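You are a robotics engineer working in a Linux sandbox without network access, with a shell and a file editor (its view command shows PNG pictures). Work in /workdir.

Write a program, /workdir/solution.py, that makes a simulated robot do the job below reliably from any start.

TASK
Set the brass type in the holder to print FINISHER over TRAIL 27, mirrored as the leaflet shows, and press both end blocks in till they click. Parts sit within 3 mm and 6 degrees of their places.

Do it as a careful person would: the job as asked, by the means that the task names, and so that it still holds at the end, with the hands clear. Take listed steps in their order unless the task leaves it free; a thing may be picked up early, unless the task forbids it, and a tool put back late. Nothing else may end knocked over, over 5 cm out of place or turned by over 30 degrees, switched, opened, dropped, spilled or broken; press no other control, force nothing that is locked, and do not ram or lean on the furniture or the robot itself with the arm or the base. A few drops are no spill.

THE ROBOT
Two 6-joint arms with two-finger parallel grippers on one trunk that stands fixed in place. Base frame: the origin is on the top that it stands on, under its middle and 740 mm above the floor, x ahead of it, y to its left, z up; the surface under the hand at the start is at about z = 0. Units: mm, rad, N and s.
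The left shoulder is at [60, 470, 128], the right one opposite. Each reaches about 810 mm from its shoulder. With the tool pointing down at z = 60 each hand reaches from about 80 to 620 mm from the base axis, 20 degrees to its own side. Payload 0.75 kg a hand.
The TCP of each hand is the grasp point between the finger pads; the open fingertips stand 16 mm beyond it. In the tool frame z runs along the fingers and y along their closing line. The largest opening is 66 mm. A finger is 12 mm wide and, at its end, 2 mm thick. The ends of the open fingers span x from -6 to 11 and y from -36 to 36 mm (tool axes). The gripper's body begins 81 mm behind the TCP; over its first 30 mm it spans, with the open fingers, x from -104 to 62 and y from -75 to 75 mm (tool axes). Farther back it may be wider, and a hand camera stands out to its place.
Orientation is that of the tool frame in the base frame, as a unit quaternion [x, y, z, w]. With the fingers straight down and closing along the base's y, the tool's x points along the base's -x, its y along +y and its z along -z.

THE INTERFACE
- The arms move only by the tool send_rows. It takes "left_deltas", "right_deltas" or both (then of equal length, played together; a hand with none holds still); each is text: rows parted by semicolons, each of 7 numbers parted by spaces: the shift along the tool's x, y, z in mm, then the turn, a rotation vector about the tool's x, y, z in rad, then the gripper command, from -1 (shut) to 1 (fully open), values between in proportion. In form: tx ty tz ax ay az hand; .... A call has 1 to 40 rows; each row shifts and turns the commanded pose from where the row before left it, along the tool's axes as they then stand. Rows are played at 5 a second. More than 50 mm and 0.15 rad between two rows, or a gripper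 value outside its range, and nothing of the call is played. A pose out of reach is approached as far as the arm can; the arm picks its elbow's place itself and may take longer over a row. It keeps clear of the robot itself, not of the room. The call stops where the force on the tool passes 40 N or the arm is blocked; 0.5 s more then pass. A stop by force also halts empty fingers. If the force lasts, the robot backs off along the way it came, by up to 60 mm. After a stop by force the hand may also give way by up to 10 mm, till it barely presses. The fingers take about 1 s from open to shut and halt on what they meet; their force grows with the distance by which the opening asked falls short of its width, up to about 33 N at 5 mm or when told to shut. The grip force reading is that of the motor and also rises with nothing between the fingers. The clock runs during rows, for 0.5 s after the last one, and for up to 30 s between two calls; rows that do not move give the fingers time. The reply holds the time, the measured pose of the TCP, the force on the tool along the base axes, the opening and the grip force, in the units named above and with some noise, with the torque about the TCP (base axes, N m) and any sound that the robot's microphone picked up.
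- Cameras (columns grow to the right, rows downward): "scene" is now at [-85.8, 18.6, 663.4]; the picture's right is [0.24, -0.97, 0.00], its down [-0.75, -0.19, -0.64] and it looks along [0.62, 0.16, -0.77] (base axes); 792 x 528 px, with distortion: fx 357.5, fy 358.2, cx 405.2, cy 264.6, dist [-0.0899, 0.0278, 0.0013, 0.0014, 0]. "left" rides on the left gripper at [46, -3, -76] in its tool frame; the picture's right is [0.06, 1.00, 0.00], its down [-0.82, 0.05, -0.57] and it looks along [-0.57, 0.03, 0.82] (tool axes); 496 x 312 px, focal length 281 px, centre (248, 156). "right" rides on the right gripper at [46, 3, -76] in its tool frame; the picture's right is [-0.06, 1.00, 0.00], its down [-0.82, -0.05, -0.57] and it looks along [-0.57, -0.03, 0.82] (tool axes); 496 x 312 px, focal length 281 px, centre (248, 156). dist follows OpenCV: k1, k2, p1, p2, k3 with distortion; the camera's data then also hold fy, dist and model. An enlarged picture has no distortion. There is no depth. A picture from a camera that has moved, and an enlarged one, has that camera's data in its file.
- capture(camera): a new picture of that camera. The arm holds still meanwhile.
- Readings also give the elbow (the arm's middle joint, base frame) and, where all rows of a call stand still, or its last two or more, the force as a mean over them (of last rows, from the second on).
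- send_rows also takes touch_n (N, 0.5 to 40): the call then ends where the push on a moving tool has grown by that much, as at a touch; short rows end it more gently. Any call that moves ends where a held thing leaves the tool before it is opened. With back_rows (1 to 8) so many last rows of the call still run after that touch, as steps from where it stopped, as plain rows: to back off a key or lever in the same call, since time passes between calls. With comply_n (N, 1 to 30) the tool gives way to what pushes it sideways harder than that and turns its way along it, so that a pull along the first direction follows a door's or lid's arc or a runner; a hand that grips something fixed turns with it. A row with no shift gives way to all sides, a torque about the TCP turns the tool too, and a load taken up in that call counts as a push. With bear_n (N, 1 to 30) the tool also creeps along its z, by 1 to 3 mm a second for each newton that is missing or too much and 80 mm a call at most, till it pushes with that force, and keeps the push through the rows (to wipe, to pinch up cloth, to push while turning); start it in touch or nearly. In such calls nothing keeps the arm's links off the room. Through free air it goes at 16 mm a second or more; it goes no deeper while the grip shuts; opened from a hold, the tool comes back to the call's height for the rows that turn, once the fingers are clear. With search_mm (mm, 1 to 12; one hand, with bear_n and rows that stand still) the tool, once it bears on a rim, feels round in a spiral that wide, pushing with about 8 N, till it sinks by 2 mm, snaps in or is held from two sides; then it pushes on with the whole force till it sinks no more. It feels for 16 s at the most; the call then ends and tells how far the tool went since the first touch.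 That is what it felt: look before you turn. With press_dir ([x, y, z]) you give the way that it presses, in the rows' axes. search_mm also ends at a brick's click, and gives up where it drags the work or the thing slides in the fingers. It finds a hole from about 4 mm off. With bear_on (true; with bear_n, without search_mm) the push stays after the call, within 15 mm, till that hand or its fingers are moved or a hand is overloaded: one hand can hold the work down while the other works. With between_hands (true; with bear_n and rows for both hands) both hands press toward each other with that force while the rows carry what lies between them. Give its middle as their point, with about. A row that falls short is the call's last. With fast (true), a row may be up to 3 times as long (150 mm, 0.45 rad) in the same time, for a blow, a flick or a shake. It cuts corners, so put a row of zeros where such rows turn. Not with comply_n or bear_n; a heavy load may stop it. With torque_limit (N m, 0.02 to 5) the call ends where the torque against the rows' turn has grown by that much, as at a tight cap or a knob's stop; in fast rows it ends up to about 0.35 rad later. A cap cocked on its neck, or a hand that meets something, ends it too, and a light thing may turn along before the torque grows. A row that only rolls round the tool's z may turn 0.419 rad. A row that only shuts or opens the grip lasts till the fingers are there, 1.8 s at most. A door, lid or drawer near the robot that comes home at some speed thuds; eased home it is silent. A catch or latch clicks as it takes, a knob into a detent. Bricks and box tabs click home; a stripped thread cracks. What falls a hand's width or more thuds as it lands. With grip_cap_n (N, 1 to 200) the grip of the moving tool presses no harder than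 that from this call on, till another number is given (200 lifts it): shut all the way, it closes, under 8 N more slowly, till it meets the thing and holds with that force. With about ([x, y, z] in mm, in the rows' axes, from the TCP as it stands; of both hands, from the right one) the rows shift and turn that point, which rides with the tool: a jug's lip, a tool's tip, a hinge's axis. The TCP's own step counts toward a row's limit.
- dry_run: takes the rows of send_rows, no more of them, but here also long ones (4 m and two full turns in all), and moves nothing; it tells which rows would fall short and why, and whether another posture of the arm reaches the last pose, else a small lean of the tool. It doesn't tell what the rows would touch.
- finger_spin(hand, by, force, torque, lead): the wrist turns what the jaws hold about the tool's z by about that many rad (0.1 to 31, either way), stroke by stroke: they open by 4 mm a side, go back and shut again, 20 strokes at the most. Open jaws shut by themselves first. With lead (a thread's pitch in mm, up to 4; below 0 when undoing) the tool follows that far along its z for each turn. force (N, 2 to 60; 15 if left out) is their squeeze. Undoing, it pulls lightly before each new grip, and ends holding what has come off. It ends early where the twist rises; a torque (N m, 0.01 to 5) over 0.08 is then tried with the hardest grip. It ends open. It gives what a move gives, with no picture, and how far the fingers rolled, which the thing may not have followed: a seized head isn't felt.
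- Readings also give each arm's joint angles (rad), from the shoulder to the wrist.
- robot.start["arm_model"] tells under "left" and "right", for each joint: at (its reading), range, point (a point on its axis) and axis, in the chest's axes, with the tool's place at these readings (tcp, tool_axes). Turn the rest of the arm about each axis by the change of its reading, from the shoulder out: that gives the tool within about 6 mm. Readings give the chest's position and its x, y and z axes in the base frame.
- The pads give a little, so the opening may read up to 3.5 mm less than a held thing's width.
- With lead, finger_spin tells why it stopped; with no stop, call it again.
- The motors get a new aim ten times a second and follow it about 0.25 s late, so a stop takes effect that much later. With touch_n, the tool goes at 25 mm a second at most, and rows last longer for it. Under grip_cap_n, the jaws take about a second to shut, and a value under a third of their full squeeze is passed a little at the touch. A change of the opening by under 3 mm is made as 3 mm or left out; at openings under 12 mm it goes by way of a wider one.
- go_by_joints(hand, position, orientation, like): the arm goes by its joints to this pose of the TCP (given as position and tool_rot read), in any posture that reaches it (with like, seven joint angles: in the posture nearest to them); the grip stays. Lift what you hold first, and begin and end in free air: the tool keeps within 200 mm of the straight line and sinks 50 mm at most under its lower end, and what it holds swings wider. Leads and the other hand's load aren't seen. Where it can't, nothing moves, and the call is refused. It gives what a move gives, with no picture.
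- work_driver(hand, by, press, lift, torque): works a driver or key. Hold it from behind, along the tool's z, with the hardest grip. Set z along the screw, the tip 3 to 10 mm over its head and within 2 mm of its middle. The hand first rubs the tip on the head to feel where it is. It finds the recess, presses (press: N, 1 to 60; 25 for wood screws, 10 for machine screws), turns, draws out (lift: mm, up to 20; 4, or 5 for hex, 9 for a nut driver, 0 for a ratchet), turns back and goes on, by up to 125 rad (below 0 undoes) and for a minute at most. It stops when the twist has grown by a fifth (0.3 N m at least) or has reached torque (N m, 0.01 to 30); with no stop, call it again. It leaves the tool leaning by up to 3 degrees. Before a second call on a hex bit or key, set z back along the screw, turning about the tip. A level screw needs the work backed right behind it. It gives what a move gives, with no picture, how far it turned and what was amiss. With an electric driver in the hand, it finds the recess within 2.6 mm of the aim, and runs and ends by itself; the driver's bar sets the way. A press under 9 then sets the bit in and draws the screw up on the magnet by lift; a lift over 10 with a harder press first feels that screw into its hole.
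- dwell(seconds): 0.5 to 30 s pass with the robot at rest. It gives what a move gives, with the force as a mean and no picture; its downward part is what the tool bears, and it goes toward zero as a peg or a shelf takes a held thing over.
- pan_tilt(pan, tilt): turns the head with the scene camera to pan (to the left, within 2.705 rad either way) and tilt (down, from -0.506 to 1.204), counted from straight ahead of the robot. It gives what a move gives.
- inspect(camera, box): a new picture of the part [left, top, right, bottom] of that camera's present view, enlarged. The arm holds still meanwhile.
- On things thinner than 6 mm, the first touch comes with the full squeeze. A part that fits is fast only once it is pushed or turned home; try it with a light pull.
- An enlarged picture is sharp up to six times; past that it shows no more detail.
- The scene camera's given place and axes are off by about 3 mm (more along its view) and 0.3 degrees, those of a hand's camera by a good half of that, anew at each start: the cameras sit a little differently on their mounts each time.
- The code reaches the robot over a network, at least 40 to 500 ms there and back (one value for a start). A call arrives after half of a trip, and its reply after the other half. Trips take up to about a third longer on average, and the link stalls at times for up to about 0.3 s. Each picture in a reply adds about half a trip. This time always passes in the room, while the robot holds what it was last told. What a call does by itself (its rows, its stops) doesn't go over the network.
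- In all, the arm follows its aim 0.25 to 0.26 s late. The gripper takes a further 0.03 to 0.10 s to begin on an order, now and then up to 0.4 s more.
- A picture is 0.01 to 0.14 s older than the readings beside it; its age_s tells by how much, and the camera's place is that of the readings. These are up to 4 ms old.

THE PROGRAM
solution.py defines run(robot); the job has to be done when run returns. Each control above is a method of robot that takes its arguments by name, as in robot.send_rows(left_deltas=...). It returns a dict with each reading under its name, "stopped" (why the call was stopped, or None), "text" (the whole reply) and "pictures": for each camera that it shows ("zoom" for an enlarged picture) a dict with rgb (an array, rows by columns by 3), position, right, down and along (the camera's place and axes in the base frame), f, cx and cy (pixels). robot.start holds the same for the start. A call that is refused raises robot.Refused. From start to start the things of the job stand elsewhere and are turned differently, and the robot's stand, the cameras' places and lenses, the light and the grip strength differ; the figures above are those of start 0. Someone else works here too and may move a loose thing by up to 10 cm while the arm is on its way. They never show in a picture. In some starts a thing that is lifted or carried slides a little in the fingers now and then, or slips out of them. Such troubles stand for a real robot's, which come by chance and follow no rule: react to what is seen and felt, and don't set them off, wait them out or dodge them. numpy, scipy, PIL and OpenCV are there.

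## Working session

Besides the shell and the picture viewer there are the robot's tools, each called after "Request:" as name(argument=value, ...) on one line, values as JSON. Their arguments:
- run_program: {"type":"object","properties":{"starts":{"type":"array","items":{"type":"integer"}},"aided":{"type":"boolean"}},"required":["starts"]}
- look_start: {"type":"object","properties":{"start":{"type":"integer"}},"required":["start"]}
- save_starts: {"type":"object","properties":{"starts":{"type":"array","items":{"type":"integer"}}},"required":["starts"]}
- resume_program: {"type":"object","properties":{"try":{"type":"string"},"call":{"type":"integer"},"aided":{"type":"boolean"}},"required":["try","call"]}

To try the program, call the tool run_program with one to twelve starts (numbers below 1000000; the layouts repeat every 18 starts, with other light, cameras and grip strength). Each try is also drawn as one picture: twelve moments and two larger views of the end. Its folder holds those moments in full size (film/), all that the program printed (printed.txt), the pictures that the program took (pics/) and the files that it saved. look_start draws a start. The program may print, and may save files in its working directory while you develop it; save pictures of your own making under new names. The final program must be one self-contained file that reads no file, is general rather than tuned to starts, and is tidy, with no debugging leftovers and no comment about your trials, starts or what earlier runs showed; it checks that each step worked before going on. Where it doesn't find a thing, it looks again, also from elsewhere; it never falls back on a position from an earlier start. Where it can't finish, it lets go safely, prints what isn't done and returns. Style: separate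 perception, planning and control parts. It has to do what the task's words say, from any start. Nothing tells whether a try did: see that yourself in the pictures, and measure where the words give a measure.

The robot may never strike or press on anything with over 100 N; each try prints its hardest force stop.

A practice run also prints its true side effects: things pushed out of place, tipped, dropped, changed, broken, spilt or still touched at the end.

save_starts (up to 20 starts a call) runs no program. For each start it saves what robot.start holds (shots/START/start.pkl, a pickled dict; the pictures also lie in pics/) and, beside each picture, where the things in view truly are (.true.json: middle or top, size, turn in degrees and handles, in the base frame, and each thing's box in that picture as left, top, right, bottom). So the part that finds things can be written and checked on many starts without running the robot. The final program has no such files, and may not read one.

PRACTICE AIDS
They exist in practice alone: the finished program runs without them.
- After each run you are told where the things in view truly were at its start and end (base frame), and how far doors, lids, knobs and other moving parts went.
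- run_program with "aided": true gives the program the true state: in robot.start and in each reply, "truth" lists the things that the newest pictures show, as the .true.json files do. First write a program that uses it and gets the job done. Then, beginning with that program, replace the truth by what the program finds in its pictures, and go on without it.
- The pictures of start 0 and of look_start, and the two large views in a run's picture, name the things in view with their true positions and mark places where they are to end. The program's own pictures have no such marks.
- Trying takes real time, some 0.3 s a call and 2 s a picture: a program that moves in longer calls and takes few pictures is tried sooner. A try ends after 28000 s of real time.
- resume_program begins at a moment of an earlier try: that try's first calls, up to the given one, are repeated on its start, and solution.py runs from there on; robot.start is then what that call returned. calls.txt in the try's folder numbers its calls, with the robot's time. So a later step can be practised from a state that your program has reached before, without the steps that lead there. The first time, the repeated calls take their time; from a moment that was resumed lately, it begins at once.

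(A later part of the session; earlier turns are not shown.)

```bash
cd /workdir && ls . dev src && wc -l src/*.py && cat dev/wrap.py dev/hooks.py dev/build.sh dev/tr.sh
```

```text
.:
dev
pics
runs
shots
solution.py
src
start0

dev:
__pycache__
ba.py
build.sh
dr.py
ed.py
glyph.py
glyph2.py
glyph_avg.pkl
hooks.py
lay.py
loc.pkl
mont.py
pm.py
replay.py
sol.py
t1.py
t2.py
t3.py
t4.py
t5.py
t6.py
t7.py
t8.py
t9.py
tf.py
th.py
tr.sh
u.py
wide.py
wrap.py
x.py

src:
1_base.py
2_vision.py
3_models.py
4_survey.py
5_hand.py
5b_fallen.py
6_plan.py
7_control.py
8_job.py
  214 src/1_base.py
  242 src/2_vision.py
  142 src/3_models.py
  238 src/4_survey.py
  194 src/5_hand.py
  156 src/5b_fallen.py
  261 src/6_plan.py
  151 src/7_control.py
  404 src/8_job.py
 2002 total
"dev wrapper: records replies, traces skills"
import sol,pickle,time,traceback,sys,numpy as np,functools,gzip
from sol import *
np.set_printoptions(precision=1,suppress=True,linewidth=200)
class S: n=0;t=0;f=None;data=[];job=None
def log(*a): print('%4d %6.1f'%(S.n,S.t),*a,file=S.f,flush=True)
class Rec:
    def __init__(s,robot):
        s.r=robot;s.start=robot.start;s.Refused=robot.Refused;s.f=open('replies.pkl','wb');pickle.dump(robot.start,s.f)
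    def __getattr__(s,k):
        def call(**kw):
            try: r=getattr(s.r,k)(**kw)
            except s.Refused as e: pickle.dump((k,kw,str(e)),s.f);log('REFUSED',k,e);raise
            S.n+=1;S.t=r.get('t',S.t);c=dict(r);c['pictures']={n:{a:b for a,b in p.items() if a!='rgb'} for n,p in r.get('pictures',{}).items()}
            pickle.dump((k,kw,c),s.f);s.f.flush();note(k,r);return r
        return call
def note(k,r):
    if k not in('inspect','capture'):
        x=[l for l in r['text'].split('\n') if not l.startswith(('t:','left_','right_','left joints','right joints','stop','chest','head pan'))]
        if x or r.get('stopped'): log('TEXT',k,r.get('stopped'),x)
def patch(o,name,after=None,before=None):
    f=getattr(o,name)
    @functools.wraps(f)
    def g(*a,**k):
        b=before(*a,**k) if before else None
        r=f(*a,**k)
        if after: after(r,b,*a,**k)
        return r
    setattr(o,name,g)
U=np.array([1,1,1,1/DEG,1/DEG,1/DEG])
def six(T): return difference(T,np.eye(4))*U
exec(open('/workdir/dev/hooks.py').read())
def main(robot,fn=None,rec=True):
    S.f=open('trace.txt' if rec else '/tmp/trace.txt','w');t=time.process_time()
    try: (fn or sol.run)(Rec(robot) if rec else robot)
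    except Exception: traceback.print_exc(file=S.f);print(traceback.format_exc()[-400:])
    log('cpu',time.process_time()-t)
    if rec: pickle.dump(S.data,open('data.pkl','wb'))
def _g(r,b,arm,goal,speed=FAST,free=False,**k):
    log('  glide' if free else '  touch',arm.side[0],goal[:3,3],'miss',six(inverse(goal)@arm.tips),'F%.0f'%norm(arm.reply[arm.side+'_contact_force']))
    S.data.append(('mv',arm.side,S.n,free,b,arm.hand.solve(goal),arm.angles,six(inverse(goal)@arm.tips),np.array(arm.reply[arm.side+'_contact_force']),S.fr));S.fr=None
patch(sol.Arm,'stroke',_g,lambda arm,*a,**k:arm.angles);S.fr=None
patch(sol.Friction,'learn',before=lambda s,loads,ways,lags:setattr(S,'fr',(loads,ways,lags,s.lag(loads,ways))))
patch(sol.Arm,'set_opening',lambda r,b,arm,o:log('  grip',o,'w',arm.width,'f',arm.reply[arm.side+'_grasp_force']))
patch(sol.Arm,'jump',lambda r,b,arm,goal:log('  jump',arm.side[0],six(inverse(goal)@arm.tips)))
patch(sol,'fit_landmarks',lambda f,b,*a:log('    loc n%d s%.2f'%(f.seen,f.support),f.offset*U,'sd',np.sqrt(np.diag(f.covariance))*U))
patch(sol,'fit_held',lambda r,b,v,n,t,s:log('    held',None if r is None else np.r_[apply(r,UP*12),np.arcsin(r[0,2])/DEG],'n%d s%.2f'%(S.fit.seen,S.fit.support)))
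patch(sol,'fit_model',lambda f,b,*a,**k:setattr(S,'fit',f))
patch(sol,'glyph_likeness',lambda f,b,*a,**k:setattr(S,'lk',f));S.lk=0
def _c(r,b,v,p,*a,**k):
    if v.focal<500 or r is None: log('    confirm',repr(p.name),None if r is None else six(inverse(p.pose)@r.pose),'s%.2f l%.2f'%(S.fit.support,S.lk))
patch(sol,'confirm',_c)
patch(sol.Surveyor,'survey',lambda t,b,*a:log('SURVEY',t.holder[:2,3],'leaf',None if t.leaflet is None else t.leaflet[:3,3],'trays',len(t.trays),'bare',len(t.bare),'strays',[(x.name,*x.point.round().astype(int).tolist()) for x in t.strays],len(t.loose),' '.join('%r(%.0f,%.0f,%.0f)'%(p.name,*p.pose[:2,3],yaw_of(p.pose)/DEG) for p in t.loose)))
patch(sol.Worker,'take',before=lambda w,m:log('TAKE',m.side,repr(m.piece.name),m.piece.middle,'up',m.piece.pose[2,:3],'->',m.goal[:3,3],'up',m.goal[2,:3],'pitch %.0f/%.0f'%tuple(np.arcsin((p@m.grip)[2,0])/DEG for p in (m.piece.pose,m.goal)),m.opening,'final' if m.final else ''))
for _n in ('put_down','set_type','set_block','circle'):
    patch(sol.Worker,_n,before=lambda w,*a,_n=_n:log(_n.upper(),w.arm.side,a[0] if _n=='circle' else ''))
patch(sol,'fit_body',lambda r,b,*a:setattr(S,'fb',r[0]))
def _ff(r,b,views,table,name,point):
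    log('FALLEN',len(views),'%.2f'%S.fb,None if r is None else (r.name,r.middle.round(1).tolist(),r.pose[2,:3].round(2).tolist()))
    def pack(v): v=copy.copy(v);v.rgb=np.uint8(np.clip(v.rgb,0,255));return v.__dict__
    pickle.dump(([pack(v) for v in views],table,name,point),open('fallen%d.pkl'%S.n,'wb'))
patch(sol,'find_fallen',_ff)
patch(sol,'confirm_fallen',lambda r,b,v,t,p,*a:log('    confirm_fallen',None if r is None else r.middle-p.middle))
patch(sol,'plan_move',lambda r,b,*a,**k:(time.process_time()-b>1.5 or r is None) and log('PLAN',r is not None,'%.1fs'%(time.process_time()-b)),lambda *a,**k:time.process_time())
patch(sol.Worker,'offset_from',lambda r,b,*a:log('   offset',r))
patch(sol.Setback,'__init__',before=lambda s,*a:log('SETBACK',*a))
patch(sol.Job,'__init__',before=lambda s,*a:setattr(S,'job',s))
patch(sol.Job,'survey',lambda r,b,j:[log('LINE',' '.join('%s(%.1f,%.1f,%.0f)'%(p.name,*six(inverse(slot_pose(j.table,l,i))@p.pose)[[0,1,5]]) for i,p in enumerate(L))) for l,L in enumerate(j.table.lines) if L])
import copy
patch(sol.Worker,'look',lambda v,b,w,ignored=None,**k:S.data.append(('look',w.arm.side,S.n,v.pose.copy(),w.arm.tips,w.arm.width,w.held and w.held.name,w.seat,copy.deepcopy((ignored,dataclasses.replace(w.table,bare=None))),w.located)))
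import dataclasses
cd /workdir; export LC_ALL=C; cat $(ls src/[0-9]*.py | sort) > dev/sol.py
# tr.sh run from to [egrep pattern]
awk -v a=$2 -v b=$3 '$1>=a && $1<=b' /workdir/runs/$1/trace.txt | grep -E "${4:-.}" | sed 's/  */ /g;s/\[ /[/g;s/ \]/]/g;s/ sd .*//;s/-0\. /0 /g;s/\. / /g;s/^ *\([0-9]*\) [0-9.]*/\1/' | cut -c1-${5:-200}
```

```bash
cd /workdir && cat src/8_job.py
```

```text
class Worker:
    """The skills of one arm: looking, taking, carrying, putting down, setting and pressing."""

    def __init__(self, robot, side):
        self.arm = Arm(robot, side)
        self.table = None
        self.held = self.seat = None
        self.parked = self.calibrated = self.oriented = self.located = self.watching = False

    def look(self, ignored=None):
        """Takes a picture and brings the hand's pose and the held piece's seat up to date."""
        arm = self.arm
        view = arm.look()
        if self.held is not None:
            self.check_seat(view)
            view.paint(view.hidden, Piece(self.held.name, arm.tips @ self.seat).corners, 5)
        hide_fingers(view, arm.tips, arm.width)
        self.located = arm.hand.locate(view, arm.angles, self.table, ignored)
        return view

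    def check_seat(self, view):
        arm = self.arm
        if not arm.gripping:
            raise Setback(f"{label(self.held.name)} has slipped out of the fingers")
        seat = fit_held(view, self.held.name, arm.tips, self.seat) if self.watching else self.seat
        if seat is not None:
            self.seat = seat
        elif arm.tips[2, 3] > CARRY_HEIGHT - 10:
            raise Setback(f"{label(self.held.name)} has slid in the fingers")

    def rise(self, height=CARRY_HEIGHT):
        if self.arm.tips[2, 3] < height - 6:
            self.arm.glide(at_height(self.arm.tips, height))

    def travel(self, goal):
        self.rise()
        self.parked = False
        for waypoint in plan_route(self.arm.hand, self.arm.angles, goal, self.table):
            self.arm.glide(waypoint)

    def park(self):
        """Takes the empty hand out of the head camera's view and the other arm's way."""
        arm = self.arm
        if self.parked:
            return
        shoulder = arm.chain.shoulder
        goal = make_pose((shoulder[0] + 240, shoulder[1] + 70 * (shoulder[1] > 0), SURVEY_HEIGHT)) @ FINGERS_DOWN
        if self.table is None:
            self.rise(SURVEY_HEIGHT - 50)
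        else:
            self.travel(goal)
        arm.jump(goal)
        self.parked = True
        self.calibrated = self.calibrated or arm.hand.calibrate_mount(arm.look(), arm.width)

    def orient(self):
        """Finds the hand's errors for the first time, from high over the holder or a tray."""
        shoulder = self.arm.chain.shoulder
        for thing in sorted([self.table.holder] + self.table.trays, key=lambda pose: norm(pose[:3, 3] - shoulder)):
            toward = (thing[:3, 3] - shoulder) * (1, 1, 0)
            place = shoulder + unit(toward) * np.clip(norm(toward) - 20, 250, 520)
            for height in (120, 90):
                self.travel(at_height(level_pose(place, np.arctan2(toward[1], toward[0])) @ FINGERS_DOWN, height))
                self.look()
            if self.located:
                self.oriented = True
                return
        raise Setback(f"the {self.arm.side} hand's camera does not find the holder or a tray")

    def circle(self, point):
        """Close views of a point from all the sides that the hand can reach."""
        views = []
        self.arm.opening = FULL_OPENING
        for pose in plan_circling(self.arm.hand, self.table, point):
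            self.travel(pose)
            views.append(self.arm.look_closer(self.look(), point))
        return views

    def sight(self, piece, reach):
        """The pose of a loose piece as the hand's camera sees it."""
        view = self.look(piece)
        seen = confirm(view, piece, reach, 1.5) if piece.upright else confirm_fallen(view, self.table, piece, reach)
        if seen is None:
            raise Setback(f"{label(piece.name)} is not where it was")
        piece.pose = seen.pose
        return seen.pose

    def take(self, move):
        """Picks a piece up. It leaves the map even if this fails, so that it is then examined anew."""
        arm, piece = self.arm, move.piece
        arm.opening = move.opening
        self.travel(drawn_back(piece.pose @ move.grip))
        try:
            arm.settle(self.sight(piece, 9) @ move.grip @ make_pose(-17 * UP), (1.5, 1.5, 3))
            arm.settle(self.sight(piece, 3) @ move.grip, (1.2, 1.0, 1.0))
        finally:
            self.table.loose.remove(piece)
        miss = difference(inverse(arm.tips) @ piece.pose @ move.grip, np.eye(4))
        if norm(miss[:3]) > 4:
            raise Setback(f"the fingers did not get round {label(piece.name)}")
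        arm.set_opening(0.0)
        if abs(arm.width + PAD_GIVE - abs(move.grip[:3, 1]) @ piece.size) > (1.2 if piece.upright else 3.5):
            raise Setback(f"the fingers did not close squarely on {label(piece.name)}")
        self.held, self.watching = piece, piece.upright
        self.seat = make_pose(miss[:3] * (1, 0, 1), miss[3:] * (0, 1, 0)) @ inverse(move.grip)
        self.rise(max(CARRY_HEIGHT, arm.tips[2, 3] + 20))
        self.look()

    def holding_at(self, pose):
        """The pose of the tips that has the held piece in this pose."""
        return pose @ inverse(self.seat)

    def release(self, opening):
        """Lets go and draws the hand back. An upright piece is checked and returns to the map."""
        piece, self.held = self.held, None
        pose = self.arm.tips @ self.seat
        self.arm.set_opening(opening)
        self.arm.glide(drawn_back(self.arm.tips))
        if self.watching:
            piece.pose = at_height(level_pose(pose[:3, 3], yaw_of(pose)), self.table.ground(pose[:3, 3]))
            self.table.loose.append(piece)
            piece.pose = at_height(self.sight(piece, 4), self.table.ground(pose[:3, 3]))

    def put_down(self, goal, opening):
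        self.travel(at_height(self.holding_at(goal), CARRY_HEIGHT))
        self.look()
        self.arm.glide(self.holding_at(raised(goal, 7)))
        self.look()
        self.arm.stroke(self.holding_at(raised(goal, -1)), SLOW)
        self.release(opening)

    def free_hand(self):
        """Empties the hand after a setback: what it still holds goes onto a bare spot."""
        arm = self.arm
        if self.held is not None:
            arm.set_opening(0.0)
        if self.held is not None and arm.gripping:
            self.watching = False
            boxes, opening = obstacles(self.table), float(round(arm.width) + 16)
            spots = free_spots(self.table, boxes, lambda spot: norm(spot - self.held.middle))
            found = landings(arm.hand, self.held, inverse(self.seat), opening, spots, boxes, yaw_of(self.table.holder))
            self.put_down(next(found, [self.held.pose])[0], opening)
        self.held = None
        if arm.opening == 0:
            arm.set_opening(max(arm.width + 8, 12.0))
        if arm.tips[2, 3] < CARRY_HEIGHT - 6:
            arm.glide(drawn_back(arm.tips))

    def offset_from(self, slot):
        """Where the held piece's foot is from a slot, along the holder's axes."""
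        return ((self.arm.tips @ self.seat)[:3, 3] - slot[:3, 3]) @ self.table.holder[:3, :3]

    def beside(self, slot, offset):
        """The pose of the tips that has the held piece's foot at this offset from a slot."""
        return self.holding_at(make_pose(self.table.holder[:3, :3] @ offset) @ slot)

    def enter_channel(self, slot, above, below):
        """Lowers the held piece into its channel; above and below are how far short of its slot it keeps."""
        arm = self.arm
        self.travel(at_height(self.beside(slot, (-above, 0, 0)), CARRY_HEIGHT))
        self.look()
        grip = inverse(self.seat)
        if not (9 < grip[2, 3] < 18 and abs(grip[0, 3]) < 7 and slant(grip) < 28 * DEG):
            raise Setback(f"{label(self.held.name)} sits badly in the fingers")
        arm.settle(self.beside(slot, (-above, 0, 32)), (3, 3, 8))
        for _ in range(5):
            arm.glide(self.beside(slot, (-above, 0, 12)), 3 * SLOW)
            self.look()
            arm.settle(self.beside(slot, (-below, 0, 11)), (1.2, 0.8, 2))
            arm.stroke(self.beside(slot, (-below, 0, 2)), SLOW)
            self.look()
            if self.offset_from(slot)[2] < 5:
                return
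        raise Setback(f"{label(self.held.name)} does not enter the channel")

    def set_type(self, slot, slack):
        """Lowers the held type into its channel short of its slot and slides it up to the line."""
        self.enter_channel(slot, slack + 3.5, slack + 3.5)
        for push in (1.0, 2.0, 3.0):
            self.arm.stroke(self.beside(slot, (push, 0, 0.5)), SLOW)
            self.look()
            if self.offset_from(slot)[0] > -0.7:
                break
        self.release(CHANNEL_OPENING)

    def set_block(self, slot):
        """Lowers the held end block into its slot and presses on it with the fingertips. Tells if it clicked."""
        arm = self.arm
        self.enter_channel(slot, 0.5, 0.0)
        clicks = arm.clicks
        arm.stroke(self.beside(slot, (0, 0, 1)), SLOW)
        self.release(CHANNEL_OPENING)
        top = level_pose(apply(slot, BLOCK_HEIGHT * UP), yaw_of(self.table.holder)) @ FINGERS_DOWN
        arm.set_opening(8.0)
        arm.settle(raised(top, 10), (1, 1, 2))
        before = arm.clicks
        for depth in (6, 10, 14, 18, 23, 30):
            if not arm.stroke(raised(top, -depth), SLOW) or arm.clicks > before:
                break
        self.rise()
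        return arm.clicks > clicks


# ======================================================================================
# The job
# ======================================================================================

PATIENCE = 12  # rounds in a row without a further piece set


class Job:
    """Works in rounds. Each begins with a fresh map of the table and goes on until a step fails."""

    def __init__(self, robot):
        self.surveyor = Surveyor(robot)
        self.workers = {side: Worker(robot, side) for side in ("left", "right")}
        self.hands = [worker.arm.hand for worker in self.workers.values()]
        self.table = None
        self.clicked = [False] * len(LINES)
        self.spare_homes, self.upset = {}, set()

    @property
    def progress(self):
        return sum(map(len, self.table.lines)) if self.table else 0

    def undone(self):
        """What is left to do, in words."""
        left = []
        for line, text in enumerate(LINES):
            count = len(self.table.lines[line]) if self.table else 0
            if count < len(text):
                left.append(f'"{text[count:]}" of the line "{text}" is not set')
            if count <= len(text):
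                left.append(f'the end block of the line "{text}" is not clicked in')
        return left

    def worker(self, side):
        """The worker of this side, ready and with the other arm out of its way."""
        for other, worker in self.workers.items():
            if other != side:
                worker.park()
        if not self.workers[side].oriented:
            self.workers[side].orient()
        return self.workers[side]

    def withdraw(self):
        for worker in self.workers.values():
            worker.free_hand()
            worker.park()

    def survey(self):
        """Maps the table and sorts out which pieces already stand in their slots."""
        self.withdraw()
        self.table = table = self.surveyor.survey(self.table)
        for worker in self.workers.values():
            worker.table = table
        if self.missing() > 0:
            self.find_missing()
        for line, text in enumerate(LINES):
            for index, name in enumerate(text + BLOCK * self.clicked[line]):
                found = [piece for piece in table.loose if piece.name == name and is_in_slot(piece, slot_pose(table, line, index))]
                if not found:
                    self.clicked[line] = False
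                    break
                table.loose.remove(found[0])
                table.lines[line].append(found[0])

    def missing(self):
        """How many pieces the map lacks; one whose face is not read may be any."""
        names = [piece.name for piece in self.table.pieces]
        wanted = collections.Counter([*"".join(LINES), *BLOCK * len(LINES), *self.spare_homes])
        return sum((wanted - collections.Counter(names)).values()) - names.count(None)

    def strays(self):
        """The strays that the head camera shows, then those that the hands' cameras find all over the table."""
        yield from self.table.strays
        for hand in self.hands:
            for pose in plan_lookouts(hand, self.table):
                worker = self.worker(hand.side)
                worker.arm.opening = FULL_OPENING
                worker.travel(pose)
                view = worker.look()
                balance_colours(view)
                yield from find_strays(view, self.table, 5)

    def find_missing(self):
        """Examines strays from all sides until no piece is missing."""
        examined = []
        for stray in self.strays():
            if any(other.name == stray.name and norm(other.point - stray.point) < 15 for other in examined):
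                continue
            examined.append(stray)
            sides, _, side = max((len(plan_circling(hand, self.table, stray.point)), -norm(hand.chain.shoulder - stray.point),
                                  hand.side) for hand in self.hands)
            if sides + len(stray.views) < 2:
                continue
            views = stray.views + self.worker(side).circle(stray.point)
            while self.missing() > 0 and (piece := find_fallen(views, self.table, stray.name, stray.point)):
                self.table.loose.append(piece)
            if self.missing() <= 0:
                return

    def shift(self, move):
        worker = self.worker(move.side)
        worker.take(move)
        worker.put_down(move.goal, move.opening)

    def tidy(self):
        """Moves one piece that lies on the holder or is not upright to a bare spot. Tells if there was one.

        Where the fingers have no room at any of them, a neighbour is moved first.
        """
        astray = [piece for piece in self.table.loose if not piece.upright or self.table.ground(piece.middle) == BED_TOP]
        astray.sort(key=lambda piece: -piece.middle[2])
        neighbours = [other for other in self.table.loose
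                      if other not in astray and any(norm(other.middle - piece.middle) < 45 for piece in astray)]
        for piece in astray + neighbours:
            if move := plan_move(self.hands, self.table, piece, slot_pose(self.table, 0, 0), direct=False):
                self.upset.add(piece.name)
                self.shift(move)
                return True
        if astray:
            raise Setback(f"{label(astray[0].name)} has fallen where no hand can take it")
        return False

    def fetch(self, name, slot):
        """Has an arm take a piece of this name for a slot, by way of a bare spot if need be. Gives its move."""
        pieces = [piece for piece in self.table.loose if piece.name == name]
        if not pieces:
            raise Setback(f"{label(name)} is not in sight")
        piece = min(pieces, key=lambda piece: norm(piece.middle - slot[:3, 3]))
        for _ in range(3):
            move = plan_move(self.hands, self.table, piece, slot)
            if move is None:
                break
            if move.final:
                self.worker(move.side).take(move)
                return move
            self.shift(move)
        raise Setback(f"{label(name)} cannot be brought to its place")

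    def note_spares(self):
        """Notes where the spare type stands, and whether a falling piece has knocked any over or round."""
        spares = {piece.name: piece.pose for piece in self.table.loose if piece.name in GLYPHS.keys() - set("".join(LINES))}
        for name, home in self.spare_homes.items():
            pose = spares.get(name)
            if pose is None or (angle_between(pose, home) > 20 * DEG and norm(pose[:3, 3] - home[:3, 3]) < 25):
                self.upset.add(name)
        self.spare_homes.update({name: pose for name, pose in spares.items() if name not in self.upset})

    def restore_spares(self):
        for name in self.upset & self.spare_homes.keys() & {piece.name for piece in self.table.loose}:
            move = self.fetch(name, self.spare_homes[name])
            self.workers[move.side].put_down(move.goal, move.opening)
            self.upset.remove(name)

    def set_next(self, line):
        """Sets the next piece of a line, or its end block."""
        table, pieces = self.table, self.table.lines[line]
        name, slot = (LINES[line] + BLOCK)[len(pieces)], slot_pose(table, line, len(pieces))
        move = self.fetch(name, slot)
        if name == BLOCK:
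            self.clicked[line] = self.workers[move.side].set_block(move.goal)
            if not self.clicked[line]:
                raise Setback("an end block did not click")
        else:
            slack = -apply(inverse(slot_pose(table, line, len(pieces) - 1)), pieces[-1].middle)[0] if pieces else 0.0
            self.workers[move.side].set_type(move.goal, max(slack, 0.0))
        if not is_in_slot(move.piece, slot):
            raise Setback(f"{label(name)} is not in its slot")
        table.loose.remove(move.piece)
        pieces.append(move.piece)

    def work(self):
        """One round. Tells whether its map showed the job done."""
        self.survey()
        self.note_spares()
        if self.tidy():
            return False
        done = not self.undone()
        for with_block, (line, text) in itertools.product((False, True), enumerate(LINES)):
            while len(self.table.lines[line]) < len(text) + with_block:
                self.set_next(line)
        self.restore_spares()
        self.withdraw()
        return done


def run(robot):
    job = Job(robot)
    best = idle = 0
    while idle < PATIENCE:
        try:
            if job.work():
                print("Both lines are set and both end blocks have clicked.")
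                return
        except (Setback, robot.Refused) as setback:
            print(f"Setback: {setback}.")
        best, idle = max(best, job.progress), 0 if job.progress > best else idle + 1
    try:
        job.withdraw()
    except (Setback, robot.Refused) as setback:
        print(f"The hands could not be taken clear: {setback}.")
    print(f"Not done: {'; '.join(job.undone()) or 'the last check of the table'}.")
```

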